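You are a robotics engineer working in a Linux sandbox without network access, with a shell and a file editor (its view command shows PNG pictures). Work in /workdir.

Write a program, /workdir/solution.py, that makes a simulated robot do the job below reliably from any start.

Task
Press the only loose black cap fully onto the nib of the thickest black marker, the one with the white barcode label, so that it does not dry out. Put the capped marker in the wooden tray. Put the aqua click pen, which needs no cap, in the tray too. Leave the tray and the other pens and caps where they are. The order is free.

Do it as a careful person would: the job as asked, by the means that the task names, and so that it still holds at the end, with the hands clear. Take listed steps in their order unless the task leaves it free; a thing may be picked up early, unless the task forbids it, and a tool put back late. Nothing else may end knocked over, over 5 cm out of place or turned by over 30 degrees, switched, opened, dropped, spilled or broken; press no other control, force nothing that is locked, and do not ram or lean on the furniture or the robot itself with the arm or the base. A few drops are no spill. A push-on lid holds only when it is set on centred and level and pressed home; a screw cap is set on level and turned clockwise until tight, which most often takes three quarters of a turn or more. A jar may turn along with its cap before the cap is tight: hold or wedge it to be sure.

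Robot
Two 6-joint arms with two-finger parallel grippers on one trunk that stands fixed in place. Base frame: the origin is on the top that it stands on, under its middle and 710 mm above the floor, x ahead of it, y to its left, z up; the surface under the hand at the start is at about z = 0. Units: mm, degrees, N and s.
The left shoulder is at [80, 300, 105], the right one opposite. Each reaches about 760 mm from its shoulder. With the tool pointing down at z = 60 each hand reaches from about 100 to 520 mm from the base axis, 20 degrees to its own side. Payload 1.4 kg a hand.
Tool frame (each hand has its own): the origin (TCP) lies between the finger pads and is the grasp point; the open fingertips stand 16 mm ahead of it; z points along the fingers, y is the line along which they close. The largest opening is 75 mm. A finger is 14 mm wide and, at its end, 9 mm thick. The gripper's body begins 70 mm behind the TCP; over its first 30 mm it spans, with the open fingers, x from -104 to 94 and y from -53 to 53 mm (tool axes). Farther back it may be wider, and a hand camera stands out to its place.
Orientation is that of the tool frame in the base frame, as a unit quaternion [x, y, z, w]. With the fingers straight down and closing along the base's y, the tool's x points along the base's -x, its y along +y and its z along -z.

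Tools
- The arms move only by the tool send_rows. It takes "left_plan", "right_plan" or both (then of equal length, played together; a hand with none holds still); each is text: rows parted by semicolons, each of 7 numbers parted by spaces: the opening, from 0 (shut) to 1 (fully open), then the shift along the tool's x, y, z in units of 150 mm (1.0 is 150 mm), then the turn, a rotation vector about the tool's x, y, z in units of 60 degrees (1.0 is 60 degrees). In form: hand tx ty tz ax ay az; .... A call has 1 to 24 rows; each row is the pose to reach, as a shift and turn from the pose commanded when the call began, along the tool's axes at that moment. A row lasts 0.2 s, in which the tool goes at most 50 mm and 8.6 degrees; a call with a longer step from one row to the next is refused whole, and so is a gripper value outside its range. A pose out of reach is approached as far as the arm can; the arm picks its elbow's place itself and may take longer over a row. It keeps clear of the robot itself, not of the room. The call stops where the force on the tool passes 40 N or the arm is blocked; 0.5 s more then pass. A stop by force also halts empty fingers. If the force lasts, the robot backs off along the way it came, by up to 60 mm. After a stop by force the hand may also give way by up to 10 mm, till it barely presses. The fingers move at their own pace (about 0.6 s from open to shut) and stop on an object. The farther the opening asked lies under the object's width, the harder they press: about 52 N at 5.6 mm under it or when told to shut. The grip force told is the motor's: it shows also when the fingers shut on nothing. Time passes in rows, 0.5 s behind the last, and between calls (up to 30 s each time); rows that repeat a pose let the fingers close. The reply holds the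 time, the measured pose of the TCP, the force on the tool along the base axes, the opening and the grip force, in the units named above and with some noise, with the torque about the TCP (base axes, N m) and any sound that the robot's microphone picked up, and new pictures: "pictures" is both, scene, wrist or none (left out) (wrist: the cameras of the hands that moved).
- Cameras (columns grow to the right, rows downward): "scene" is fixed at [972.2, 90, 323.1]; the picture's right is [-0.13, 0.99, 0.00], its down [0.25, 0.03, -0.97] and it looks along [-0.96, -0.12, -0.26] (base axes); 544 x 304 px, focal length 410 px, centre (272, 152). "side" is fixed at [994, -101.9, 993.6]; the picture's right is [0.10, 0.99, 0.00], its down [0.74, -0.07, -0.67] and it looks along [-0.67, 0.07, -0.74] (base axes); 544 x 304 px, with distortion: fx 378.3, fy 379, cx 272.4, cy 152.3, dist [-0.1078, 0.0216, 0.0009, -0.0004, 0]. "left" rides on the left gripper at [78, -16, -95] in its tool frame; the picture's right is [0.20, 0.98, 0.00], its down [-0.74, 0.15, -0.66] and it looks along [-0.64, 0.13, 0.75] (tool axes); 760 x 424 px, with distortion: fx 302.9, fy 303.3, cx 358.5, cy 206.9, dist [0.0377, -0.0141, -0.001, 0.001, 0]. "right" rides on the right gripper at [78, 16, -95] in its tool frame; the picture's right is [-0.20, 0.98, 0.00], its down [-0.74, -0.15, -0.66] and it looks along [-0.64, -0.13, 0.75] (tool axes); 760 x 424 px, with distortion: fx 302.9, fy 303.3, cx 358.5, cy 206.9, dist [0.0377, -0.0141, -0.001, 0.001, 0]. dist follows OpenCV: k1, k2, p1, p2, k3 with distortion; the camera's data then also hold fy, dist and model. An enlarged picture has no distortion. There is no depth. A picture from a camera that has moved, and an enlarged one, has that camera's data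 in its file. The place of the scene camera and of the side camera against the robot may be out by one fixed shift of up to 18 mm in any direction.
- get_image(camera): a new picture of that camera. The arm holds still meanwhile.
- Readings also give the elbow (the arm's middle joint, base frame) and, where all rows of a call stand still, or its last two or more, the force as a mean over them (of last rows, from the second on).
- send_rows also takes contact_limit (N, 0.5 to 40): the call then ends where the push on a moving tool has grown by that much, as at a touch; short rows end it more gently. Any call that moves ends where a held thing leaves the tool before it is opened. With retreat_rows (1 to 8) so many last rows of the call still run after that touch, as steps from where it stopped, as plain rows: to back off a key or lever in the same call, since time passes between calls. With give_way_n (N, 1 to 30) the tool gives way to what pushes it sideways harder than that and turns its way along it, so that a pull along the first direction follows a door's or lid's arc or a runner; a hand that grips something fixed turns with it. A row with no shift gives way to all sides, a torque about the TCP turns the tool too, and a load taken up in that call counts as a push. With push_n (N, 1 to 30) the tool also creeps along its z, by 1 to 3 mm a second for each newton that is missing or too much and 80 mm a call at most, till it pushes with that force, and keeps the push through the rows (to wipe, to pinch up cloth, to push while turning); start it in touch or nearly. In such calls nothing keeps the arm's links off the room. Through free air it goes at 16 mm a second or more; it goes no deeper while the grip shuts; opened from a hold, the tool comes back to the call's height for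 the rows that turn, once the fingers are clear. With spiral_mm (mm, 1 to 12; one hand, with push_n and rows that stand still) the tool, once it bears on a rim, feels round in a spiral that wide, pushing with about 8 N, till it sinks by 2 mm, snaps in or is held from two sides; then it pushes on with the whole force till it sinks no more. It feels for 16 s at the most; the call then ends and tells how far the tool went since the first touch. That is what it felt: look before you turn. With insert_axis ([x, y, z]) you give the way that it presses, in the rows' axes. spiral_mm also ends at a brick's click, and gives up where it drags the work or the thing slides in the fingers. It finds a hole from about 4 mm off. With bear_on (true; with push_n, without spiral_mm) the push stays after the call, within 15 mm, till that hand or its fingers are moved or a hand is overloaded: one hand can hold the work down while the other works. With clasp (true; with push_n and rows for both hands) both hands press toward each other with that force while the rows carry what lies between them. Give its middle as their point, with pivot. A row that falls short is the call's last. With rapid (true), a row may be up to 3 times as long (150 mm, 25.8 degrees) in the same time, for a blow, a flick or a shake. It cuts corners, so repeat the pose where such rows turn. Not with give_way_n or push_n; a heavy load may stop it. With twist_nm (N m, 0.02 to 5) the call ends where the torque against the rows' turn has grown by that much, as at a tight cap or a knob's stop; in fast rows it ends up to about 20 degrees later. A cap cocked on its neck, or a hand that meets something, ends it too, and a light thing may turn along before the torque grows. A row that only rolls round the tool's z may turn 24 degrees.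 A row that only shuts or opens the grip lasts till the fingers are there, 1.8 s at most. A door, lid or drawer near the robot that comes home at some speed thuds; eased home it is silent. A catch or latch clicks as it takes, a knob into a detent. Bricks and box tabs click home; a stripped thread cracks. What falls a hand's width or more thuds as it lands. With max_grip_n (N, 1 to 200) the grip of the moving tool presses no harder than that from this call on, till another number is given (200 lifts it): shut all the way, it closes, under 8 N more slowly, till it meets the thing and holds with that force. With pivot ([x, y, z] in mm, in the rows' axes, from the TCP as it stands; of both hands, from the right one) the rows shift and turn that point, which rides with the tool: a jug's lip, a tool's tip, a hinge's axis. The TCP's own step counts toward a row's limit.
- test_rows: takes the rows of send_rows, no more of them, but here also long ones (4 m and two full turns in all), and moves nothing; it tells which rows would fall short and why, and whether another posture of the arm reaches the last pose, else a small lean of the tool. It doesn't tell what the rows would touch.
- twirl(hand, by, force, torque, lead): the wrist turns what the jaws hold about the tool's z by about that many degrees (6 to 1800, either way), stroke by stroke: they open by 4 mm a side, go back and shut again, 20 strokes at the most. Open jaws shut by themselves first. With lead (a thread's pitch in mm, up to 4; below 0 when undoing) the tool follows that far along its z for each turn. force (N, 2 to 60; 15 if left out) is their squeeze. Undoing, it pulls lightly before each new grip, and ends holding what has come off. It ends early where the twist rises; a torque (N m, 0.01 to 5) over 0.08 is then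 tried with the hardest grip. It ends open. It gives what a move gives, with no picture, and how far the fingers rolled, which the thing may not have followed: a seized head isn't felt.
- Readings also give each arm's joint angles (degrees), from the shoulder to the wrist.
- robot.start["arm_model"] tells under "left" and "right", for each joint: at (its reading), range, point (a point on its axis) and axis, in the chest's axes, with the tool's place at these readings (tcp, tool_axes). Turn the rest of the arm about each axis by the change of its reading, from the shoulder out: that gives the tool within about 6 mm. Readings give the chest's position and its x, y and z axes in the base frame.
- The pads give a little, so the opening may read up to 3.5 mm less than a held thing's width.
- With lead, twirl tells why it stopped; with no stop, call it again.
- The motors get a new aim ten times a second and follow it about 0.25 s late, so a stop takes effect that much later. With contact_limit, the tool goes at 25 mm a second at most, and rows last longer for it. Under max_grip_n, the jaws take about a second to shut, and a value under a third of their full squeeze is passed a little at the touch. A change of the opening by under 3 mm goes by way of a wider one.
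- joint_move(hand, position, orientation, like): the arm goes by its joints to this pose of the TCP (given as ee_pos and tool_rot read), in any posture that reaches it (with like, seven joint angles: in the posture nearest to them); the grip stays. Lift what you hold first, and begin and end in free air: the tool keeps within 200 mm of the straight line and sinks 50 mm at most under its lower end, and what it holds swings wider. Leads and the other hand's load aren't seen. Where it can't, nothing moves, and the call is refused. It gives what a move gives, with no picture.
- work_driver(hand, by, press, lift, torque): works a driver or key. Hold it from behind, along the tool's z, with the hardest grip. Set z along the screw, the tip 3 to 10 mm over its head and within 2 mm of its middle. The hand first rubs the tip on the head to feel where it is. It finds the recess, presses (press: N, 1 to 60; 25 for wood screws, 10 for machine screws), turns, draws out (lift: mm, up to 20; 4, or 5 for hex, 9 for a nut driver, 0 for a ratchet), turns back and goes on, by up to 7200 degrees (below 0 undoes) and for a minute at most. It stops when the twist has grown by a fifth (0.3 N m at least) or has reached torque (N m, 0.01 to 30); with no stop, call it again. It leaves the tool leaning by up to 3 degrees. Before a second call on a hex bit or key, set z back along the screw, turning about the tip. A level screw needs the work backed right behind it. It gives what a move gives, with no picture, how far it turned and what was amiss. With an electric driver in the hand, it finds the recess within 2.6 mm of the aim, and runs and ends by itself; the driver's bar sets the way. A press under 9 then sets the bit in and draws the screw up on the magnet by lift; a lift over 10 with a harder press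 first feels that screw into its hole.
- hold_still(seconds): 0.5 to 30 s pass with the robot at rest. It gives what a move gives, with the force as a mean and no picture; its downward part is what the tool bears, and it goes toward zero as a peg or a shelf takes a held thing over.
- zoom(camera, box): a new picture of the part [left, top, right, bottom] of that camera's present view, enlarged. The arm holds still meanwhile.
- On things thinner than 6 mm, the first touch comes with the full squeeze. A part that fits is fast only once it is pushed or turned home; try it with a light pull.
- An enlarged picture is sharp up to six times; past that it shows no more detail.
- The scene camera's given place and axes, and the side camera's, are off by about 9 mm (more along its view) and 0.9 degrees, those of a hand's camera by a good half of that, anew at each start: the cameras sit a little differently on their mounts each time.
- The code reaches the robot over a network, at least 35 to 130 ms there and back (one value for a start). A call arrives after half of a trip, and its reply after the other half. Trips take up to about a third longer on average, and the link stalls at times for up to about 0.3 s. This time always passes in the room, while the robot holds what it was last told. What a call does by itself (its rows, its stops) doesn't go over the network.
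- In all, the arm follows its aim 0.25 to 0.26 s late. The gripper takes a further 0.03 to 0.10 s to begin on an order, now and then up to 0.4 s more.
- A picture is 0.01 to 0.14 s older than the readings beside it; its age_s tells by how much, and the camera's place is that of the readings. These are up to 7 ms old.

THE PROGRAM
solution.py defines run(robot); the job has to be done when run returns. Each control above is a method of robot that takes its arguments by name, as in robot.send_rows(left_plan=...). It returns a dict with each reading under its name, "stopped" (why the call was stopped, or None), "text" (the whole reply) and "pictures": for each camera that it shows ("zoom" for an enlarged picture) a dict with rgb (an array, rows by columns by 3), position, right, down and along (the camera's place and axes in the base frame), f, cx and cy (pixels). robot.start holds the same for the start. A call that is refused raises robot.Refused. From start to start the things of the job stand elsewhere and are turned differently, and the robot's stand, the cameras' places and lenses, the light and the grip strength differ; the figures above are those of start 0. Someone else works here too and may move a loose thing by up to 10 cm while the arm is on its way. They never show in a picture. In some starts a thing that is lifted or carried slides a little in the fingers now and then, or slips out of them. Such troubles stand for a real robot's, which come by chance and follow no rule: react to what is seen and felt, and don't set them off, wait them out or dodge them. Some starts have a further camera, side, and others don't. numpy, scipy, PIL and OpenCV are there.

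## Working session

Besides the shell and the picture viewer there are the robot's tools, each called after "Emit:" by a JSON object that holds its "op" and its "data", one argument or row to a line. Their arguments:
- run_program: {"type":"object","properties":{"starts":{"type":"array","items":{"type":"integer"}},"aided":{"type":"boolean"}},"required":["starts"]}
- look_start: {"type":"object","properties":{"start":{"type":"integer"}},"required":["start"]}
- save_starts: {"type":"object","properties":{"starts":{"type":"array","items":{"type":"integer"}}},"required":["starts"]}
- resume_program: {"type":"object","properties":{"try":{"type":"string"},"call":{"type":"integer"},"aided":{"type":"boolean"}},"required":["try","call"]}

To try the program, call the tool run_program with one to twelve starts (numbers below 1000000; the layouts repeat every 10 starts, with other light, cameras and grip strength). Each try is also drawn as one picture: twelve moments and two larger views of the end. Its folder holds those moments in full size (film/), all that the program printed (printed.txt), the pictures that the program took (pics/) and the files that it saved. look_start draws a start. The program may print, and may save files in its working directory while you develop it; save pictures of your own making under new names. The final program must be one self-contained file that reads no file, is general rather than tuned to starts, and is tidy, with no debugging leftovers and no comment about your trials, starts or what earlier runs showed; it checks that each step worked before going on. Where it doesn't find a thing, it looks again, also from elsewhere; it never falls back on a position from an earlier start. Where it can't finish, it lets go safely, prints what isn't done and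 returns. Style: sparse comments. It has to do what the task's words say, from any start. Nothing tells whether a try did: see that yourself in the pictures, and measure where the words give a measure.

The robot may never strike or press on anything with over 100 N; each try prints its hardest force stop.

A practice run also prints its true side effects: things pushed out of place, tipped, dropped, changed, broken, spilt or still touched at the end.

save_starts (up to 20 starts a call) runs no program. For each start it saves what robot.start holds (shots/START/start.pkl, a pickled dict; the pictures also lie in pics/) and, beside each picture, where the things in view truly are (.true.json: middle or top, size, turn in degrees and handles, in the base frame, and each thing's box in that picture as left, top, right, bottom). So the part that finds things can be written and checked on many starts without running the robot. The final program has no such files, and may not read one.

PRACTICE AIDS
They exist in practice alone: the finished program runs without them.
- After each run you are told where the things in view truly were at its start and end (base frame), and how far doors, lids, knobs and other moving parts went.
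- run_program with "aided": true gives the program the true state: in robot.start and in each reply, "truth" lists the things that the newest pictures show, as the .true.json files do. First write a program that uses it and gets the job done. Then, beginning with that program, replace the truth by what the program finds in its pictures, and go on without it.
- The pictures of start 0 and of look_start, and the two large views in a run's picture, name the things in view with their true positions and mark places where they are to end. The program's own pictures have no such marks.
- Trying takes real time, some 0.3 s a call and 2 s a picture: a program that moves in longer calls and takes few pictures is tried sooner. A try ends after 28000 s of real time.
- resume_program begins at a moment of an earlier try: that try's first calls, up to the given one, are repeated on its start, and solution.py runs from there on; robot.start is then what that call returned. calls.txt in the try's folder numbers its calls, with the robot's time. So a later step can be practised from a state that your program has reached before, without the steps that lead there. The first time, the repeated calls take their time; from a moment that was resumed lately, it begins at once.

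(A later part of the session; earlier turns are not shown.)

```bash
cd /workdir && cat src/p2.py
```

```text
# ---------------------------------------------------------------- things

@dataclass
class Axis:
    """Where a long thing lies: its station 0 and the direction in which stations grow."""
    origin: np.ndarray
    direction: np.ndarray

    def at(self, station):
        return self.origin + np.multiply.outer(station, self.direction)

    def to_base(self, p, R):
        return Axis(p + R @ self.origin, R @ self.direction)

    def to_tool(self, p, R):
        return Axis(R.T @ (self.origin - p), R.T @ self.direction)

    def settled(self, station):
        """Made exactly level about a station."""
        return Axis.through(self.at(station), level(self.direction), station)

    def flipped(self, length):
        return Axis(self.at(length), -self.direction)

    def along(self, direction, length):
        """Flipped, if need be, to point about in that direction."""
        return self if self.direction @ direction > 0 else self.flipped(length)

    def moved(self, shift):
        return Axis(self.origin + shift, self.direction)

    @staticmethod
    def through(point, direction, station):
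        return Axis(point - station * direction, direction)


class Thing:
    """A turned body: (station, radius) profile, the station to grip, and where it is black or has a clip."""

    def __init__(self, name, profile, grip, black=(), clip=(0, 0)):
        self.name, self.grip, self.black, self.clip = name, grip, black, clip
        self.profile = np.array(profile, float)
        self.length, self.radius = self.profile.max(0)


CAP = Thing('cap', [(0, 7.55), (32, 7.1), (32, 6.3), (37, 6.3), (38, 5.5)], 21, [(0, 38)], clip=(2.6, 29.5))
MARKER = Thing('marker', [(0, 1), (11.6, 3.65), (11.6, 4.55), (18.8, 5.15), (18.8, 6.25), (29.6, 6.25), (29.6, 8),
                          (118, 8), (119, 7.2)], 66, [(0, 32), (109, 119)])
CAPPED = Thing('capped marker', [(0, 5.5), (1, 6.3), (6, 6.3), (6, 7.1), (38, 7.55), (38, 8), (126, 8), (127, 7.2)],
               66, [(0, 40), (117, 127)], clip=(8.5, 35.4))
PEN = Thing('aqua pen', [(0, 5), (105, 5)], 52.5)
TRAY = Thing('tray', [(0, 12), (200, 12)], 100)
TRAY_WIDTH, TRAY_WALL = 110.0, 5.0
PEN_TINTED = 88.0
NECK, SHOULDER = 18.8, 29.6
# One finger's corners in the tool frame, y counted outwards from its pad.
FINGER = np.array([(6.5, 0, 15.5), (6.5, 2, 15.5), (0, 0, 15.5), (0, 2, 15.5), (-5.5, 0, 11), (-23, 0, -12), (5, 8, -14),
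                   (-75, 0, -66), (5, 25, -50), (5, 25, -68), (5, 0, -68)])


def circle(centre, normal, radius, count):
    _, u, v = triad(normal, np.eye(3)[np.argmin(np.abs(normal))]).T
    t = np.linspace(0, 2 * np.pi, count, endpoint=False)
    return centre + radius * (np.outer(np.cos(t), u) + np.outer(np.sin(t), v))


def finger_corners(p, R, gap, side):
    return p + ((FINGER + [0, gap / 2, 0]) * [1, side, 1]) @ R.T


# ---------------------------------------------------------------- pictures

class View:
    """A picture with its camera; valid marks the pixels that the robot does not hide."""

    def __init__(self, picture, position, white=1.0):
        self.rgb = np.asarray(picture['rgb'], np.float32) / np.float32(white)
        self.grey = self.rgb.mean(2)
        self.valid = np.ones(self.grey.shape, np.uint8)
        self.position = position
        self.axes = np.array([picture['right'], picture['down'], picture['along']], float)
        self.f = np.array([picture['f'], picture.get('fy', picture['f'])], float)
        self.c = np.array([picture['cx'], picture['cy']], float)
        self.dist = np.array(picture.get('dist', np.zeros(5)), float)

    def project(self, X):
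        c = (np.asarray(X, float) - self.position) @ self.axes.T
        x, y = np.moveaxis(c[..., :2] / np.maximum(c[..., 2:], 1.0), -1, 0)
        k1, k2, p1, p2, k3 = self.dist
        r2 = np.minimum(x * x + y * y, 2.5)
        gain = 1 + r2 * (k1 + r2 * (k2 + r2 * k3))
        near = r2 < 2.5
        return np.stack([x * gain + near * (2 * p1 * x * y + p2 * (r2 + 2 * x * x)),
                         y * gain + near * (2 * p2 * x * y + p1 * (r2 + 2 * y * y))], -1) * self.f + self.c

    def ray(self, uv):
        K = np.array([[self.f[0], 0, self.c[0]], [0, self.f[1], self.c[1]], [0, 0, 1]])
        xy = cv2.undistortPoints(np.array(uv, float).reshape(1, 1, 2), K, self.dist)[0, 0]
        return unit(np.r_[xy, 1] @ self.axes)

    def scale(self, point):
        """Pixels to a millimetre there."""
        return self.f[0] / max((point - self.position) @ self.axes[2], 30)

    def sees(self, uv, margin=2):
        h, w = self.grey.shape
        u, v = np.moveaxis(np.round(uv).astype(int), -1, 0)
        inside = (u >= margin) & (u < w - margin) & (v >= margin) & (v < h - margin)
        return inside & (self.valid[np.clip(v, 0, h - 1), np.clip(u, 0, w - 1)] > 0)

    def hide(self, points, grow=0.0):
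        hull = cv2.convexHull(np.clip(self.project(points), -9999, 9999).astype(np.int32))
        cv2.fillConvexPoly(self.valid, hull, 0)
        if grow:
            cv2.polylines(self.valid, [hull], True, 0, int(2 * grow * self.scale(points[0])) + 1)

    def hide_spheres(self, spheres):
        for *centre, radius in spheres:
            if (centre - self.position) @ self.axes[2] > .6 * radius:
                self.hide(circle(centre, centre - self.position, radius + 6, 12))

    def plan(self, image, centre, half, z, step, slant=1.7):
        """The image laid onto a level plane: grid points, values, and where they are seen well."""
        k = np.arange(-half, half + step, step)
        grid = np.stack(np.meshgrid(centre[0] + k, centre[1] + k, [z], indexing='ij'), -1)[:, :, 0]
        uv = self.project(grid)
        steep = np.linalg.norm(grid[..., :2] - self.position[:2], axis=-1) < slant * (self.position[2] - z)
        image = cv2.GaussianBlur(image, (0, 0), max(.35 * step * self.scale(at_height(centre, z)), .3))
        values = cv2.remap(image, uv.astype(np.float32), None, cv2.INTER_LINEAR, borderMode=cv2.BORDER_REPLICATE)
        return grid, values, self.sees(uv) & steep

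    def covers(self, points, radius):
        """Whether the table around each point is in plain view."""
        around = points[:, None] + np.vstack([np.zeros(3), circle(0, UP, radius, 8)])
        steep = np.linalg.norm((points - self.position)[:, :2], axis=1) < 1.3 * self.position[2]
        return steep & self.sees(self.project(around)).all(1)

    def brightness(self):
        return np.percentile(self.rgb[::3, ::3].max(2)[self.valid[::3, ::3] > 0], 65)

    def smooth(self):
        return cv2.GaussianBlur(self.rgb, (0, 0), 1.0) + 5

    def wood(self):
        r, g, b = cv2.split(self.smooth())
        return ((r > 1.33 * b) & (g > 1.12 * b) & (r > 1.05 * g) & (r < 1.6 * g) & (r > .2 * self.brightness())).astype(np.float32)

    def aqua(self):
        r, g, b = cv2.split(self.smooth())
        return np.log(np.minimum(g, b) / r) * ((b < 1.25 * g) & (g > .3 * self.brightness()))

    def clutter(self):
        """Whatever is not bare table; glare and soft shadows do not count."""
        rgb, bright = self.smooth(), self.brightness()
        value = np.minimum(rgb.max(2), bright)
        dent = cv2.morphologyEx(value, cv2.MORPH_BLACKHAT, np.ones((9, 9), np.uint8))
        return ((dent > .16 * bright) | (value < .35 * bright) | (rgb.max(2) > 1.3 * rgb.min(2))).astype(np.float32)


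def slopes(grey, sigma):
    """Gradient of log brightness, scaled so that a sharp step reads its full height."""
    log = cv2.GaussianBlur(np.log(grey + 15), (0, 0), sigma)
    return [cv2.Sobel(log, cv2.CV_32F, *order) * np.float32(np.hypot(sigma, .8) * 2.5 / 8) for order in ((1, 0), (0, 1))]


def best_shift(gradient, uv, normals, reach, stride=1):
    """The pixel shift that lays an outline best onto dark-to-light steps, and its score."""
    gx, gy = (np.pad(g, reach + 1) for g in gradient)
    k = np.arange(-reach, reach + 1, stride)
    du, dv = (m.ravel() for m in np.meshgrid(k, k))
    u, v = np.round(uv).astype(int).T[..., None] + reach + 1
    score = np.clip(gx[v + dv, u + du] * normals[:, :1] + gy[v + dv, u + du] * normals[:, 1:], -.3, .7).mean(0)
    i = np.argmax(score)
    return np.array([du[i], dv[i]]), score[i]


def mount_error(view, p, R, gap):
    """Shift of a hand's camera, in the tool frame, that puts the fingertips where they show."""
    log = cv2.GaussianBlur(np.log(view.grey + 15), (0, 0), .8)
    k = np.arange(-34, 34.1, .5)
    shifts = np.stack(np.meshgrid(k, k), -1).reshape(-1, 2)
    tips, seen = [], []
    for side in (1, -1):
        tip, root = (p + R @ [x, side * (gap / 2 + y), z] for x, y, z in ((6, 1, 15.5), (0, 3, 0)))
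        apex = view.project(tip)
        inward = unit(view.project(root) - apex)

        def patch(points):
            uv = apex + shifts[:, None] + np.array(points) @ [inward, [inward[1], -inward[0]]]
            return map_coordinates(log, [uv[..., 1], uv[..., 0]], order=1, mode='nearest').mean(1)

        around = [patch([(t, flank * (5 + .5 * t)) for t in (3, 8, 14)]) for flank in (1, -1)]
        inside = [patch([(2, 0)]), patch([(t, 0) for t in (6, 10, 16, 24)]), patch([(t, 0) for t in (34, 44, 54)])]
        above = patch([(-2, -1.5), (-2, 0), (-2, 1.5)])
        score = np.min(around + [above], 0) - np.max(inside, 0)
        best = np.argmax(score + .5 * (above - inside[0]))
        if score[best] < .2:
            return None
        tips.append(tip)
        seen.append(apex + shifts[best])
    found = least_squares(lambda t: (view.project(np.array(tips) - R @ t) - seen).ravel(), np.zeros(3))
    return found.x if norm(found.fun) < 6 and norm(found.x) < 20 else None


# ---------------------------------------------------------------- finding black things

def outline(view, thing, axis, step=1.0):
    """Silhouette of the black parts of a turned body: points, their stations, pixels and outward normals."""
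    a, to_camera = axis.direction, view.position - axis.origin
    _, u, n = triad(a, to_camera).T
    X, T, S = [], [], []
    for (s0, r0), (s1, r1) in zip(thing.profile[:-1], thing.profile[1:]):
        if s1 - s0 < 2:
            continue
        s, slope = np.arange(s0 + .5 * step, s1 - .3, step), (r1 - r0) / (s1 - s0)
        r = r0 + slope * (s - s0)
        cos = np.clip((r + slope * (to_camera @ a - s)) / (to_camera @ u), -1, 1)
        for side in (1, -1):
            m = np.outer(cos, u) + side * np.outer(np.sqrt(1 - cos ** 2), n)
            X.append(axis.at(s) + r[:, None] * m)
            T.append(a + slope * m)
            S.append(s)
    spokes = circle(0, a, 1, 32 if step >= 1 else 64)
    rings = [axis.at(s) + r * spokes for s, r in thing.profile]
    for (s, r), ring in zip(thing.profile, rings):
        every = 1 if r > 4 else 4
        X.append(ring[::every])
        T.append(np.cross(a, spokes)[::every])
        S.append(np.full(len(X[-1]), s))
    X, T, S = np.vstack(X), np.vstack(T), np.concatenate(S)
    uv = view.project(X)
    d = view.project(X + .05 * T) - uv
    N = np.stack([d[:, 1], -d[:, 0]], 1) / (np.linalg.norm(d, axis=1, keepdims=True) + 1e-12)
    N *= np.sign(np.sum(N * (uv - view.project(axis.at(S))), 1))[:, None]
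    probe = uv + N * .35 * view.scale(axis.at(thing.length / 2))
    flat = [view.project(ring).astype(np.float32) for ring in rings]
    keep = view.sees(uv, 3) & np.any([(S >= first) & (S <= last) for first, last in thing.black], 0)
    for pair in zip(flat, flat[1:]):
        hull = cv2.convexHull(np.vstack(pair), clockwise=False)[:, 0]
        edge, rel = np.roll(hull, -1, 0) - hull, probe[:, None] - hull
        keep &= (edge[:, 0] * rel[..., 1] - edge[:, 1] * rel[..., 0] < 0).any(1)
    return X[keep], S[keep], uv[keep], N[keep]


def find_edges(view, uv, N, reach, flank):
    """Offset along N of the best dark-to-light step, and its contrast over so many pixels to either side."""
    side = int(2 * flank)
    t = np.arange(-2 * np.ceil(reach) - 2 - side, 2 * np.ceil(reach) + 3 + side) / 2
    line, along = uv[:, None] + t[:, None] * N[:, None], np.stack([N[:, 1], -N[:, 0]], 1)[:, None]
    grey = sum(map_coordinates(view.grey, np.moveaxis(line + k * along, -1, 0)[::-1], order=1, mode='nearest')
               for k in (-1, 0, 1)) / 3
    slope, t = grey[:, side + 2:2 - side] - grey[:, side - 2:-side - 2], t[side:-side]
    peak = (slope >= np.roll(slope, 1, 1)) & (slope >= np.roll(slope, -1, 1))
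    peak[:, [0, -1]] = False
    contrast, broad = (peak * np.log((grey[:, side + k:grey.shape[1] - side + k] + 15) / (grey[:, side - k:-side - k] + 15))
                       for k in (4, side))
    i, k = np.arange(len(uv)), np.clip(np.argmax(contrast * np.exp(-.5 * (t / reach) ** 2), 1), 1, len(t) - 2)
    before, top, after = slope[i, k - 1], slope[i, k], slope[i, k + 1]
    offset = t[k] + .25 * np.clip((after - before) / np.maximum(2 * top - before - after, 1e-6), -1, 1)
    return offset, np.minimum(np.maximum(contrast, broad), 2.5 * contrast)[i, k]


def slide(view, thing, axis, span, reach, turns, depth=0.0):
    """Coarse match: shift and turn the silhouette of a span of stations across the line of sight."""
    middle = np.mean(span)
    sight = unit(axis.at(middle) - view.position)
    centre = axis.at(middle) + depth * sight
    px = view.scale(centre)
    gradient = [g * view.valid for g in slopes(view.grey, max(.5 * px, .8))]
    best = -1, axis
    for degrees in turns:
        direction = turn(sight, degrees) @ axis.direction
        _, S, uv, N = outline(view, thing, Axis.through(centre, direction, middle), 1.5)
        use = (S >= span[0]) & (S <= span[1])
        if use.sum() >= 10:
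            shift, score = best_shift(gradient, uv[use], N[use], int(reach * px), max(1, int(.6 * px)))
            point = view.position + view.ray(view.project(centre) + shift) * norm(centre - view.position)
            if score > best[0]:
                best = score, Axis.through(point, direction, middle)
    return best[1]


def fit(view, thing, axis, span, sigma=(6, 4), reach=2.0, step=1.0):
    """Fit a span of the silhouette (sigma: doubt of the guess, mm and degrees).

    Returns the axis, and for the outline points in view their stations and whether each found its edge.
    """
    middle = np.mean(span)
    centre0, direction0 = centre, direction = axis.at(middle), axis.direction
    px = view.scale(centre)
    prior = 1 / np.r_[np.full(3, sigma[0]), np.full(2, np.radians(sigma[1])), 1, 1] ** 2
    clip = np.zeros(2)
    for window in np.geomspace(max(reach * px, 2.5), 2.0, 7):
        X, S, uv, N = outline(view, thing, Axis.through(centre, direction, middle), step)
        X, S, uv, N = (v[(S >= span[0]) & (S <= span[1])] for v in (X, S, uv, N))
        if len(X) < 12:
            return axis, np.zeros(1), np.zeros(1, bool)
        # A clip may widen either flank.
        flank = (X - centre) @ np.cross(direction, view.position - centre)
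        on_clip = np.stack([flank > 0, flank < 0], 1) * ((S > thing.clip[0]) & (S < thing.clip[1]))[:, None] * px
        offset, contrast = find_edges(view, uv + N * (on_clip @ clip)[:, None], N, window, max(2, 2 * px))
        sways = circle(0, direction, 1, 4)[:2]
        moves = list(np.eye(3)) + [np.cross(np.cross(direction, sway), X - centre) for sway in sways]
        J = np.column_stack([np.sum((view.project(X + 1e-3 * m) - uv) * N, 1) * 1e3 for m in moves] + [on_clip])
        back, x = np.r_[centre0 - centre, sways @ direction0, -clip], np.zeros(7)
        for scale in np.geomspace(window, max(window / 6, .4), 5):
            w = np.clip((contrast - .15) / .35, 0, 1) / (1 + ((offset - J @ x) / scale) ** 2) ** 2 / max(scale, .8) ** 2
            x = np.linalg.solve(J.T @ (J * w[:, None]) + np.diag(prior), J.T @ (w * offset) + prior * back)
        centre, direction = centre + x[:3], unit(direction + x[3:5] @ sways)
        clip = np.clip(clip + x[5:], 0, 2.6)
        prior[5:] = 1
        prior[5 + np.argmin(clip)] = 1e4 if window < 3.5 else 1
    good = (np.abs(offset - J @ x) < max(1.0, .25 * px)) & (contrast > .25)
    return Axis.through(centre, direction, middle), S, good


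def black_candidates(view, thing, centre, half, count):
    """Match a top-down template of the thing over a square of the table; best (score, axis) first."""
    step = 1.5
    light = np.maximum(view.rgb.max(2) / view.brightness(), .7 * view.wood())
    grid, value, seen = view.plan(light.astype(np.float32), centre, half, thing.radius, step)
    # On and beside the arms' grey foot plates, only what is darker still counts.
    plate = (grid[..., 0] < 125) & (np.abs(grid[..., 1]) > 170)
    ground = cv2.morphologyEx(value, cv2.MORPH_CLOSE, np.ones((17, 17), np.uint8))
    value[plate] /= np.clip(1.3 * ground[plate], .3, 1)
    pad, size = int(thing.length / step), len(grid)
    dark, seen = np.pad(np.clip((.55 - value) / .2, 0, 1), pad), np.pad(seen, pad)
    # What is not seen gets the benefit of the doubt.
    may_be_dark, may_be_light = np.where(seen, dark, np.float32(.55)), np.where(seen, 1 - .7 * dark, np.float32(.88))

    def rails(first, last, spacing, beyond, sides):
        return [(s, side * max(np.interp(s, *thing.profile.T) + beyond, 0))
                for s in np.arange(first, last, spacing) for side in sides]

    (front, *rear), end = thing.black, thing.length
    best, azimuths = np.zeros_like(value), np.zeros_like(value)
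    for azimuth in np.arange(0, 360 if rear else 180, 5):
        def mean(points, stretch=0, image=may_be_dark):
            offsets = (np.array(points) - [end / 2 - stretch, 0]) @ [heading(azimuth)[:2], heading(azimuth + 90)[:2]]
            return sum(image[i:i + size, j:j + size] for i, j in np.round(offsets / step).astype(int) + pad) / len(points)

        def clear(points, stretch=0):
            return mean(points, stretch, may_be_light)

        score = mean(rails(front[0] + 4, front[1] - 2, 4, -2, (-1, 0, 1))) * clear([(-6, t) for t in (-4, 0, 4)])
        score *= clear(rails(0, end, 5, 6, [1])) * clear(rails(0, end, 5, 6, [-1]))
        beyond = [(end + 7, t) for t in (-4, 0, 4)]
        if rear:
            tail = rails(rear[0][0] + 3, end - 2, 3, -2.5, (-1, 0, 1))
            score *= np.max([(.3 + .7 * mean(tail, k)) * clear(beyond, k) for k in (-8, -4, 0, 4, 8)], 0)
            score *= 1 - .2 * mean(rails(front[1] + 6, front[1] + 36, 6, -9, [1]))
        else:
            score *= clear(beyond)
        azimuths[score > best] = azimuth
        best = np.maximum(best, score)
    found = []
    for _ in range(count):
        i = np.unravel_index(np.argmax(best), best.shape)
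        found.append((best[i], Axis.through(grid[i], heading(azimuths[i]), end / 2)))
        best[np.linalg.norm(grid - grid[i], axis=-1) < 20] = 0
    return found


def match(view, thing, axis, reach=4.0):
    """Fit the whole thing near a guess. Returns the share of its black outline that is borne out, and the axis."""
    whole, best = (0, thing.length), (0.0, axis)
    for depth in (0, -11, 11, -22, 22)[:5 if reach > 20 else 3]:
        guess = slide(view, thing, axis, whole, reach, (-6, -3, 0, 3, 6), depth)
        fitted, S, good = fit(view, thing, guess, whole, (10, 4))
        shares = [good[(S >= first) & (S <= last)] for first, last in thing.black]
        quality = sum(map(np.sum, shares)) / max(sum(map(len, shares)), 70)
        if quality > best[0]:
            best = quality, fitted
        if quality > .88:
            break
    return best


def black_sightings(view, thing, centre, half):
    found = []
    for score, axis in black_candidates(view, thing, centre, half, 4):
        if score > .35:
            quality, fitted = best_match(view, thing, axis)
            found.append((max(quality, .62 * score), fitted if quality > .55 else axis))
    return found


def best_match(view, thing, axis, reach=4.0):
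    """As match, with the thing tried both ways round; it has to lie on the table."""
    quality, axis = max((match(view, thing, guess, reach) for guess in (axis, axis.flipped(thing.length))), key=lambda m: m[0])
    at_rest = abs(axis.at(thing.length / 2)[2] - thing.radius) < 30 and abs(axis.direction[2]) < .35
    return quality * at_rest, axis


# ---------------------------------------------------------------- finding coloured things

def pen_sightings(view, centre, half):
    """Long aqua patches; the colour is strong near the tip and fades towards the button."""
    grid, tint, seen = view.plan(view.aqua(), centre, half + 50, PEN.radius, 1.0, slant=2.6)
    tint = (tint - np.median(np.r_[tint[seen & (np.abs(tint) < .15)], 0])) * seen
    mask = cv2.morphologyEx((tint > .065).astype(np.uint8), cv2.MORPH_CLOSE, np.ones((5, 5), np.uint8))
    count, labels, stats, _ = cv2.connectedComponentsWithStats(mask)
    found = []
    for k in range(1, count):
        if not 100 < stats[k, cv2.CC_STAT_AREA] < 2600 or np.sum(tint[labels == k] > .14) < 25:
            continue
        points = grid[labels == k]
        middle = points.mean(0)
        direction = level(np.linalg.svd(points - middle, full_matrices=False)[2][0])
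        along, width = (points - middle) @ direction, 3.5 * np.std((points - middle) @ np.cross(UP, direction))
        if 3.5 < width < 22 and 2.5 * width < np.ptp(along) < 150:
            ends = np.array([along.min(), along.max()])
            beyond = np.round((middle + np.outer(ends + [-4, 4], direction) - grid[0, 0])[:, :2]).astype(int)
            whole = seen[tuple(np.clip(beyond, 0, len(seen) - 1).T)]
            if whole.sum() == 1:
                ends += ~whole * np.array([-1, 1]) * max(PEN_TINTED - np.ptp(along), 0)
            found.append((min(.45 + np.ptp(along) / 170, 1), Axis.through(middle + direction * ends.mean(), direction, PEN.grip)))
    return found


def tray_sightings(view, centre, half):
    """Match the tray's footprint; where the picture leaves its place open, the one nearest to centre wins."""
    step = 4.0
    wood = view.wood()
    grid, share, seen = view.plan(wood, centre, half + 130, TRAY.radius, step, slant=2.4)
    k = np.arange(-36, 37) * step
    offsets = np.stack(np.meshgrid(k, k, [0], indexing='ij'), -1)[:, :, 0]
    best = .15, None
    for azimuth in range(0, 180, 4):
        outside = np.maximum(np.abs(offsets @ heading(azimuth)) - TRAY.length / 2,
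                             np.abs(offsets @ heading(azimuth + 90)) - TRAY_WIDTH / 2) - 4
        score = sum(cv2.filter2D(signal * seen, -1, region / np.sum(outside < 0), borderType=cv2.BORDER_CONSTANT)
                    for signal, region in ((1.6 * share - .6, outside < 0), (-share, (outside > 3) & (outside < 26))))
        score -= 3e-4 * np.linalg.norm(grid - at_height(centre, TRAY.radius), axis=-1)
        i = np.unravel_index(np.argmax(score), score.shape)
        if score[i] > best[0]:
            best = score[i], Axis.through(grid[i], heading(azimuth), TRAY.grip)
    return [fit_tray(view, wood, best[1])] if best[1] else []


def fit_tray(view, wood, axis):
    """Fit the tray's box to the rim of the wood-coloured region. Returns the share of that rim on it, and the axis."""
    box = np.array([(x, y, z) for x in (-1, 1) for y in (-1, 1) for z in (-1, 1)]) * [TRAY.length / 2, TRAY_WIDTH / 2, TRAY.radius]
    frame = np.column_stack([axis.direction, np.cross(UP, axis.direction), UP])

    def placed(x):
        return axis.at(TRAY.grip) + x[:3], Rot.from_rotvec(x[3:], degrees=True).as_matrix() @ frame

    def beyond(x, uv):
        """Distance of pixels outside the box's silhouette."""
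        middle, R = placed(x)
        corners = view.project(middle + box @ R.T)
        on_hull = cv2.convexHull(corners.astype(np.float32), returnPoints=False)[:, 0]
        hull = corners[on_hull]
        edge = np.roll(hull, -1, 0) - hull
        normals = np.c_[edge[:, 1], -edge[:, 0]] / (np.linalg.norm(edge, axis=1, keepdims=True) + 1e-9)
        normals *= np.sign(np.sum(normals * (hull - hull.mean(0)), 1))[:, None]
        return np.sum((uv[:, None] - hull) * normals, 2).max(1) / view.scale(middle)

    mask = cv2.morphologyEx((wood * view.valid).astype(np.uint8), cv2.MORPH_OPEN, np.ones((5, 5), np.uint8))
    contours = [c[:, 0] for c in cv2.findContours(mask, cv2.RETR_EXTERNAL, cv2.CHAIN_APPROX_NONE)[0] if len(c) > 60]
    x = np.zeros(6)
    rim = np.vstack(contours + [np.zeros((1, 2))])[::4].astype(np.float32)
    rim = rim[beyond(x, rim) < 30]
    if len(rim) > 30:
        # Things in the tray cut bays into the region; only its convex outline counts.
        hull = cv2.convexHull(rim)
        outer = np.array([cv2.pointPolygonTest(hull, point, True) < 5 for point in rim.tolist()])
        rim = rim[outer & np.all([view.sees(rim + step) for step in ((5, 0), (-5, 0), (0, 5), (0, -5))], 0)]
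    if len(rim) < 30:
        return 0.0, axis
    doubt = np.array([30, 30, 8, 3, 3, 10])
    for scale in (8, 4, 2, 1.5):
        weights = 1 / (1 + (beyond(x, rim) / scale) ** 2) / np.sqrt(len(rim) / 40)
        x = least_squares(lambda y: np.r_[beyond(y, rim) * weights, y / doubt], x, x_scale=doubt).x
    middle, R = placed(x)
    probes = np.array([(a, b, 1) for a in np.linspace(-1, 1, 7) for b in (-1, 0, 1)]) * box[-1]
    in_view = view.sees(view.project(middle + probes @ R.T)).mean()
    return np.mean(np.abs(beyond(x, rim)) < 3) * min(.5 + in_view, 1), Axis.through(middle, R[:, 0], TRAY.grip)


def sightings(view, thing, centre, half):
    """What may be the thing within a square of the table: (quality, axis), best first."""
    if thing is TRAY:
        found = tray_sightings(view, centre, half)
    elif thing is PEN:
        found = pen_sightings(view, centre, half)
    else:
        found = black_sightings(view, thing, centre, half)
    places = [(quality, axis, axis.at(thing.grip)) for quality, axis in found]
    return sorted(((quality, axis) for quality, axis, (x, y, _) in places if 40 < x < 680 and abs(y) < 500),
                  key=lambda sighting: -sighting[0])
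```

```bash
cd /workdir && cat src/p3.py; cat dev.py; cat t46.py; cat sm.sh; cat ed.py
```

```text
class Eyes:
    """The hand cameras, calibrated on the fingertips, and a map of where the table is bare."""

    MAP_CENTRE, MAP_HALF, MAP_STEP = (320, 0), 240, 4

    def __init__(self, rig):
        self.rig = rig
        self.lens, self.white, self.mounts = {}, {}, {hand: [] for hand in HANDS}
        self.bare = np.zeros([2 * self.MAP_HALF // self.MAP_STEP + 1] * 2, np.uint8)

    def look(self, hand, axis=None, span=None, margin=10, show_held=False):
        """A picture from a hand; with axis, enlarged on that span of its stations."""
        rig = self.rig
        p, R = rig.pose(hand)
        picture = rig.picture(hand, None if axis is None else self.box(hand, axis.to_tool(p, R), span, margin))
        if hand not in self.lens:
            self.lens[hand] = lens = View(picture, R.T @ (picture['position'] - p))
            lens.axes = lens.axes @ R
            colour = np.median((lens.rgb[:140] + 1) / (lens.grey[:140, :, None] + 1), (0, 1))
            self.white[hand] = colour / colour.mean()
        lens, mounts = self.lens[hand], self.mounts[hand]
        view = View(picture, p + R @ lens.position, self.white[hand])
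        if axis is None and rig.gap(hand) > 70 and len(mounts) < 5:
            error = mount_error(view, p, R, rig.gap(hand))
            if error is not None:
                mounts.append(lens.position + error)
                lens.position = np.median(mounts, 0)
                view.position = p + R @ lens.position
        for side in (1, -1):
            view.hide(finger_corners(p, R, rig.gap(hand), side), 1.5)
        view.hide(p + np.array([(x, y, z) for x, z in ((5, -55), (-90, -50), (5, -80)) for y in (-70, 70)]) @ R.T)
        if not show_held:
            feet = [(*arm.base[:2], z, 26) for arm in rig.arms.values() for z in (35, 60, 85)]
            upper_arm = rig.spheres(hand)[LINKS:LINKS + 5] - [0, 0, 0, 19]
            view.hide_spheres(np.vstack([rig.spheres(OTHER[hand]), upper_arm, TRUNK_SPHERES, feet]))
            for holder in HANDS:
                if rig.held[holder]:
                    ends = rig.held_axis(holder).at(np.array([-8, rig.held[holder][0].length + 8]))
                    view.hide(np.vstack([circle(end, ends[1] - ends[0], 12, 8) for end in ends]))
        if axis is None and p[2] > 90:
            _, clutter, seen = view.plan(view.clutter(), self.MAP_CENTRE, self.MAP_HALF, 4, self.MAP_STEP)
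            self.bare[seen] = clutter[seen] < .08
        return view

    def box(self, hand, axis, span, margin):
        lens = self.lens[hand]
        size = np.array(lens.grey.shape[::-1]) - 1
        uv = lens.project((axis.at(np.array(span))[:, None] + margin * np.vstack([np.eye(3), -np.eye(3)])).reshape(-1, 3))
        low, high = np.clip(uv.min(0), 0, size), np.clip(uv.max(0), 0, size)
        half = size / 2 * max(((high - low) / size).max(), .2)
        middle = np.clip((low + high) / 2, half, size - half)
        return np.r_[middle - half, middle + half]

    def cells(self, points):
        cells = np.round((points[..., :2] - self.MAP_CENTRE + self.MAP_HALF) / self.MAP_STEP).astype(int)
        return np.clip(cells, 0, len(self.bare) - 1)

    def mark(self, thing, axis, bare):
        ends = self.cells(axis.at(np.array([0, thing.length])))[:, ::-1]
        cv2.line(self.bare, *map(tuple, ends.tolist()), int(bare), 11 if bare else 4)

    def roomiest(self, footprints, near):
        """Table points, ordered by how much bare table lies around a footprint (offsets) put there."""
        room = cv2.distanceTransform(np.pad(self.bare, 1), cv2.DIST_L2, 5)[1:-1, 1:-1] * self.MAP_STEP
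        spots = np.array([(x, y, 0) for x in range(200, 451, 15) for y in range(-180, 181, 15)], float)
        ranked = []
        for k, footprint in enumerate(footprints):
            around = room[tuple(np.moveaxis(self.cells(spots[:, None] + footprint), -1, 0))]
            score = np.minimum(around, 55).min(1) + .1 * around.mean(1) - .03 * np.linalg.norm(spots - near, axis=1)
            ranked += [(value, k, spot) for value, spot in zip(score, spots)]
        return [(k, spot) for _, k, spot in sorted(ranked, key=lambda entry: -entry[0])]


# ---------------------------------------------------------------- pressing the cap on

def pose_for(hold, axis, station, roll=0.0):
    """Tool pose that brings a held axis onto the given one."""
    R = aligned(hold.direction, axis.direction, roll)
    return axis.at(station) - R @ hold.at(station), R


def swirl():
    """A turn and a half round the unit circle, out from its middle and back."""
    return [min(1, phase / 90, (540 - phase) / 90) * heading(phase - 30)[:2] for phase in range(30, 541, 30)]


class Coupling:
    """Brings the nib (left hand) into the cap (right hand), watched by the right camera."""

    STIFFNESS = np.array([280, 280, 270, 12.5, 12.5, 12]) * 1e3  # N mm per radian

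    def __init__(self, rig, eyes):
        self.rig, self.eyes = rig, eyes
        # Both as the right camera sees them, which takes in both arms' reading errors.
        self.nib, self.mouth = rig.held['left'][1], rig.held['right'][1]
        self.aims = None
        self.sounds_before = len(rig.sounds)

    def cap(self):
        return self.mouth.to_base(*self.rig.pose('right'))

    def marker(self):
        return self.nib.to_base(*self.rig.pose('left'))

    def depth(self):
        marker = self.marker()
        return (self.cap().origin - marker.origin) @ marker.direction

    def offset(self):
        marker, cap = self.marker(), self.cap()
        return norm(np.cross(marker.at(max(self.depth(), 8)) - cap.origin, cap.direction))

    def see_cap(self, view, reach):
        """The fit sets out from too near, so that it settles on the outer edge of the rim."""
        span = (0, 20)
        axis = slide(view, CAP, self.cap(), span, reach, (-8, 0, 8), -reach)
        axis, _, good = fit(view, CAP, axis, span, (6, 6), 1.5, .5)
        if good.mean() < .55:
            return False
        self.mouth = axis.to_tool(*self.rig.pose('right'))
        self.rig.held['right'] = CAP, self.mouth
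        return True

    def see_nib(self, view, reach, trust):
        """The nib's steps are much alike at other distances, so several distances are tried."""
        span, best = (0, 40), (.58, None)
        for depth in sorted(np.arange(-reach, reach + 1, 7), key=abs):
            guess = slide(view, MARKER, self.marker(), span, reach, (-10, -5, 0, 5, 10), depth)
            axis, S, good = fit(view, MARKER, guess, span, (10, 6), 2.0, .5)
            quality = good[S < 32].sum() / max(np.sum(S < 32), 90)
            if quality > best[0]:
                best = quality, axis
            if quality > .8:
                break
        if best[1]:
            seen = best[1].to_tool(*self.rig.pose('left'))
            self.nib = Axis(trust * seen.origin + (1 - trust) * self.nib.origin,
                            unit(trust * seen.direction + (1 - trust) * self.nib.direction))
        return best[1] is not None

    def left_pose(self, line, depth, R):
        """Left tool pose, turned as little as may be from R, with the marker so deep along line."""
        R = Rot.align_vectors([line.direction], [R @ self.nib.direction])[0].as_matrix() @ R
        return line.origin - R @ self.nib.at(depth), R

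    def line_up(self):
        """Servo the nib, which waits beyond the cap as the camera looks, to just before the middle of the mouth."""
        rig = self.rig
        for step in range(9):
            cap = self.cap()
            view = self.eyes.look('right', cap, (-45, 14), 14 if step else 45, show_held=True)
            cap_seen = self.see_cap(view, 4)
            view.hide(np.vstack([circle(end, cap.direction, CAP.radius, 12) for end in self.cap().at(np.array([0, 30]))]), 1)
            if not (cap_seen and self.see_nib(view, 7 if step else 28, 1 if step < 3 else .5)):
                raise Setback('cap and nib are not seen well')
            cap = self.cap()
            if step > 1 and self.offset() < max(.8, .3 * step) and angle(self.marker().direction, -cap.direction) < 3:
                return
            if step == 0:
                self.draw_back(12)
            line = Axis(cap.origin, -cap.direction)
            rig.glide('left', *self.left_pose(line, -3 if step else -12, rig.pose('left')[1]), step=8)
        raise Setback('the nib could not be lined up')

    def draw_back(self, clear):
        """Move the marker back along itself until its tip is so far before the mouth."""
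        way = self.depth() + clear
        if way > 0:
            self.rig.glide('left', self.rig.pose('left')[0] + self.marker().direction * way, step=6)

    def drive(self, steps):
        """Play (depth, force, sway, tilt) steps. The aims lead each joint by what that force bends it."""
        rig = self.rig
        if self.aims is None:
            self.rest = {hand: (*rig.pose(hand), rig.joints(hand)) for hand in HANDS}
            self.aims = {hand: rig.pose(hand) for hand in HANDS}
            self.line = Axis(self.cap().origin, -self.cap().direction)
        across = triad(self.line.direction, self.rest['right'][1][:, 1])[:, 1:]
        paths = {hand: [] for hand in HANDS}
        for depth, force, sway, tilt in steps:
            tilted = Rot.from_rotvec(across @ tilt, degrees=True).apply(self.line.direction)
            poses = {'left': self.left_pose(Axis(self.line.origin + across @ sway, tilted), depth, self.rest['left'][1]),
                     'right': self.rest['right'][:2]}
            for hand, arm in rig.arms.items():
                q = arm.solve(*poses[hand], self.rest[hand][2])[0]
                points, axes = arm.forward(q)[2:]
                torques = np.cross(axes, self.line.origin - points) @ self.line.direction * -SIDE[hand] * force
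                paths[hand].append(arm.forward(q + np.degrees(torques / self.STIFFNESS))[:2])
        origins, self.aims = self.aims, None
        rig.play(paths, origins)
        self.aims = {hand: path[-1] for hand, path in paths.items()}

    def push(self, depths, forces):
        self.drive([(depth, force, (0, 0), (0, 0)) for depth, force in np.broadcast(depths, forces)])

    def seat(self):
        """Enter the cap; tilted and circling under a light push, the neck's step slips past the rim."""
        load = 2.0
        self.push(np.linspace(0, NECK + 3, 8), 0)
        self.push(NECK + 3, [load / 2, load])
        for attempt, radius in enumerate((5, 7, 9, 7, 10, 12, 9, 12)):
            if not 10 < self.depth() < SHOULDER + 9 or self.offset() > 9:
                raise Setback('the nib missed the cap')
            if self.depth() > SHOULDER - 1:
                return
            tilt = 4 * heading(90 * (attempt // 3))[:2]
            self.drive([(NECK + 3, load, radius * sway, tilt * norm(sway)) for sway in swirl()])
            self.push(np.linspace(NECK + 6, SHOULDER + 2, 4), load)
        raise Setback('the cap does not slide over the neck')

    def heard(self, word):
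        return any(word in sound for sound in self.rig.sounds[self.sounds_before:])

    def press(self, must_snap):
        """Press harder until the cap snaps home, rocking it if it is slow to; ease off and try it with a light pull."""
        for force in range(4, 21, 2):
            self.push(SHOULDER + 2, [force - 1, force])
            if force in (12, 16) and not self.heard('snap'):
                self.drive([(SHOULDER + 2, force, 4 * sway, 2 * sway * np.sign(14 - force)) for sway in swirl()])
            if self.heard('snap') or self.offset() > 12:
                break
        self.push(SHOULDER, np.r_[np.arange(force - 1.5, 0, -1.5), 0])
        home = self.depth()
        self.push(SHOULDER, [-1, -2, -3, -3])
        fast = self.depth() > home - 5 and not self.heard('pop') and (self.heard('snap') or not must_snap)
        self.push(self.depth(), [-2, -1, 0])
        if not fast:
            raise Setback('the cap does not hold')
import pickle,os,time,traceback,functools
np.set_printoptions(precision=1,suppress=True,linewidth=180)
LOG=[]; STACK=[]; RIG=[]; LINES=[]; NCALL=[0]
_print=print
def say(*a):
    t=RIG[0].state['t'] if RIG else 0
    LINES.append('%5.0f c%-3d p%-3d '%(t,NCALL[0],len(LOG))+' '*len(STACK)+' '.join(map(str,a)))
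def print(*a):
    say('!!',*a); _print(*a)
    if isinstance(a[-1],Exception) and not isinstance(a[-1],Setback): say(''.join(traceback.format_exception(a[-1]))[-900:]); _print('UNEXPECTED',repr(a[-1]))
def fmt(x):
    if isinstance(x,Thing): return x.name
    if isinstance(x,Axis): return 'Ax(%s az%.0f el%.0f)'%(x.origin.round().astype(int),np.degrees(np.arctan2(x.direction[1],x.direction[0])),np.degrees(np.arcsin(x.direction[2])))
    if isinstance(x,float): return '%.2f'%x
    if isinstance(x,np.ndarray): return str(x.round(2))
    if isinstance(x,(list,tuple,set)): return '['+' '.join(map(fmt,x))+']' if len(x)<4 else '..'
    if isinstance(x,View): return ''
    return str(x)
def trace(owner,name,enter=False,post=None):
    f=getattr(owner,name) if owner else globals()[name]
    @functools.wraps(f)
    def g(*a,**k):
        args=' '.join(fmt(x) for x in (a[1:] if owner else a))
        if enter: say('>',name,args)
        STACK.append(name)
        try: r=f(*a,**k)
        finally: STACK.pop()
        if post: 
            m=post(a,r)
            if m: say(name,m)
        elif not enter or r is not None: say(name,'' if enter else args,'->',fmt(r))
        return r
    if owner: setattr(owner,name,g)
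    else: globals()[name]=g
_picture=Rig.picture
def picture(self,hand,box=None):
    p=_picture(self,hand,box); NCALL[0]+=1
    st={k:v for k,v in self.state.items() if k not in('pictures','arm_model','text')}
    LOG.append(dict(hand=hand,box=box,state=st,cam={k:v for k,v in p.items() if k!='rgb'},jpg=cv2.imencode('.png',np.asarray(p['rgb']))[1],tag='/'.join(STACK),held={h:v and (v[0].name,v[1].origin,v[1].direction) for h,v in self.held.items()}))
    return p
Rig.picture=picture
_note=Rig.note
def note(self,reply):
    NCALL[0]+=1
    if not RIG: RIG.append(self)
    if NCALL[0]>560: raise KeyboardInterrupt('call budget of the trial')
    ex=[l[:150] for l in reply['text'].split('\n') if l and not any(l.startswith(k) for k in('t:','left_','right_','chest','left joints','right joints')) and 'by as much as was asked' not in l]
    if ex: say('TEXT',ex)
    _note(self,reply)
Rig.note=note
if 'Job' in globals():
    for n in('survey','find','pick','lay_aside','put_cap_on','stow','recover','finish'): trace(Job,n,True)
    trace(Job,'examine',post=lambda a,r:a[1].name+' '+fmt(r)); trace(Job,'look_down',post=lambda a,r:fmt(r)); trace(Job,'capping_line')
    trace(Job,'check_tray',True,post=lambda a,r:fmt(list(a[0].stowed.items())))
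    trace(None,'sightings',post=lambda a,r:a[1].name+' '+fmt(r[:1]))
    trace(None,'match',post=lambda a,r:'' if 'sightings' in STACK else fmt(r))
    trace(Rig,'touch_down',post=lambda a,r:'%.1f z=%.1f F=%s'%(r,a[0].pose(a[1])[0][2],a[0].state[a[1]+'_wrist_force']))
    trace(Rig,'glide',post=lambda a,r:'touch_down' in STACK and '%s z=%.1f F=%s'%(r,a[0].pose(a[1])[0][2],a[0].state[a[1]+'_wrist_force']))
    trace(Rig,'grip',post=lambda a,r:'%s %.0f gap %.1f f %.0f'%(a[1],a[2],a[0].gap(a[1]),a[0].state[a[1]+'_grip_force']))
    trace(Coupling,'see_cap',post=lambda a,r:'%s %s'%(r,fmt(a[0].rig.held['right'][1])))
    def cp(c):
        R=c.rig.pose('right')[1]; m=c.marker(); cap=c.cap(); d=c.depth(); o=m.at(max(d,8))-cap.origin; o-=cap.direction*(o@cap.direction)
        return 'depth %.1f off %s ang %.1f'%(d,R.T@o,angle(m.direction,-cap.direction))
    trace(Coupling,'see_nib',post=lambda a,r:'%s %s'%(r,cp(a[0])))
    def dr(a,r):
        c=a[0]; S=c.rig.state
        if os.path.exists('/workdir/PICS'): c.eyes.look('right',c.cap(),(-45,14),14,show_held=True)
        return 'to %.0f F%.1f: %s Fm %.1f %.1f gaps %.1f %.1f'%(*a[1][-1][:2],cp(c),np.dot(S['left_wrist_force'],c.line.direction),np.dot(S['right_wrist_force'],c.line.direction),S['left_finger_gap'],S['right_finger_gap'])
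    trace(Coupling,'drive',post=dr)
_run=run
def run(robot):
    if 'arm_model' not in robot.start: robot.start['arm_model']=pickle.load(open('/workdir/shots/2/start.pkl','rb'))['arm_model']
    try: _run(robot)
    except KeyboardInterrupt: raise RuntimeError('call budget of the trial')
    finally:
        pickle.dump((LOG,robot.start['arm_model']),open('log.pkl','wb')); open('trace.txt','w').write('\n'.join(LINES)+'\n')
from off import *
from multiprocessing import Pool
L,model=load('028_start44')
class R: start={**L[0]['state'],'arm_model':model}
job=Job(R); del L
rng=np.random.default_rng(1); cases=[]
while len(cases)<40:
    side=rng.choice([1,-1]); base=np.array([60,300*side,8.])
    az=rng.uniform(-100,10)*side; d=rng.choice([45,rng.uniform(45,100)]); s=rng.uniform(10,112)
    a=Axis.through(base+d*heading(az),heading(az+rng.choice([90,-90])),s)
    if a.at(61)[0]>40: cases.append(a)
cases+=[Axis.through(np.array([65,-242,8.]),heading(160),61),Axis.through(np.array([104,240,8.]),heading(90),61)]
def best(a,stations,rolls,yaws,pitches):
    b=(-99,)
    for hand in HANDS:
        arm=job.rig.arms[hand]
        for st,roll,yaw,pitch,sign in product(stations,rolls,yaws,pitches,(1,-1)):
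            Rr=aligned(pitched(sign,pitch),turn(UP,yaw)@a.direction,roll)
            p=a.at(st)-Rr@[0,0,8.5]
            H=carried(HAND_SPHERES,p,Rr); J=carried(JAW_SPHERES,p,Rr)
            if min(clearance(H,arm.fixtures),clearance(J,PLATE_SPHERES))<max(b[0],0) or (H[1:,2]-H[1:,3]).min()<0: continue
            e=arm.ease(p,Rr)
            if e>b[0]: b=(e,hand[0],st,roll,yaw,pitch,sign)
            if e>10: return b
    return b
def f(a):
    P=(0,12,-15,24,34)
    return a.at(61)[:2].round(),round(np.degrees(np.arctan2(*a.direction[1::-1]))),[best(a,*x) for x in (((66,36,89,24,103),(0,10,-10,20,-20),(0,),P),((14,114),(0,15,-15,30,-30),(0,),P),((14,114,24,103),(0,15,-15,30,-30),(30,-30,50,-50),P))]
with Pool(2) as pool: res=pool.map(f,cases)
pickle.dump(res,open('t46.pkl','wb'))
for k in range(3): print(k,[sum(max(r[2][j][0] for j in range(k+1))>m for r in res) for m in (0,5,10)],len(res))
for r in res:
    if r[2][0][0]<3: print(r[0],r[1],[(round(b[0]),*b[1:]) for b in r[2]])
#!/bin/sh
for d in runs/$1*; do echo "${d##*t}: $(grep -E 'look_down None|pick  -> False|!! [^D]|meet the|examine.*None|heard: (thud|pop)|> pick' $d/trace.txt | sed -E 's/^ *([0-9]+) c[0-9]+ +p[0-9]+ +//; s/examine //; s/> pick ([a-z]+) ?[a-z]* (l|r)(eft|ight).*/\1:\2/; s/TEXT.*meet the (.{6}).*/MEET/; s/pick  -> False/MISS/; s/look_down None/gone/; s/Setback: //; s/ +/ /g' | tr '\n' ';' | cut -c1-${W:-400})"; done
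def sub(f,a,b,cnt=1):
    s=open(f).read(); assert a in s,(f,a); open(f,'w').write(s.replace(a,b,cnt))
def between(f,a,b,new):
    s=open(f).read(); i=s.index(a); j=s.index(b,i) if b else len(s); open(f,'w').write(s[:i]+new+s[j:])
p1,p2,p3,p4=['src/p%d.py'%i for i in (1,2,3,4)]
```

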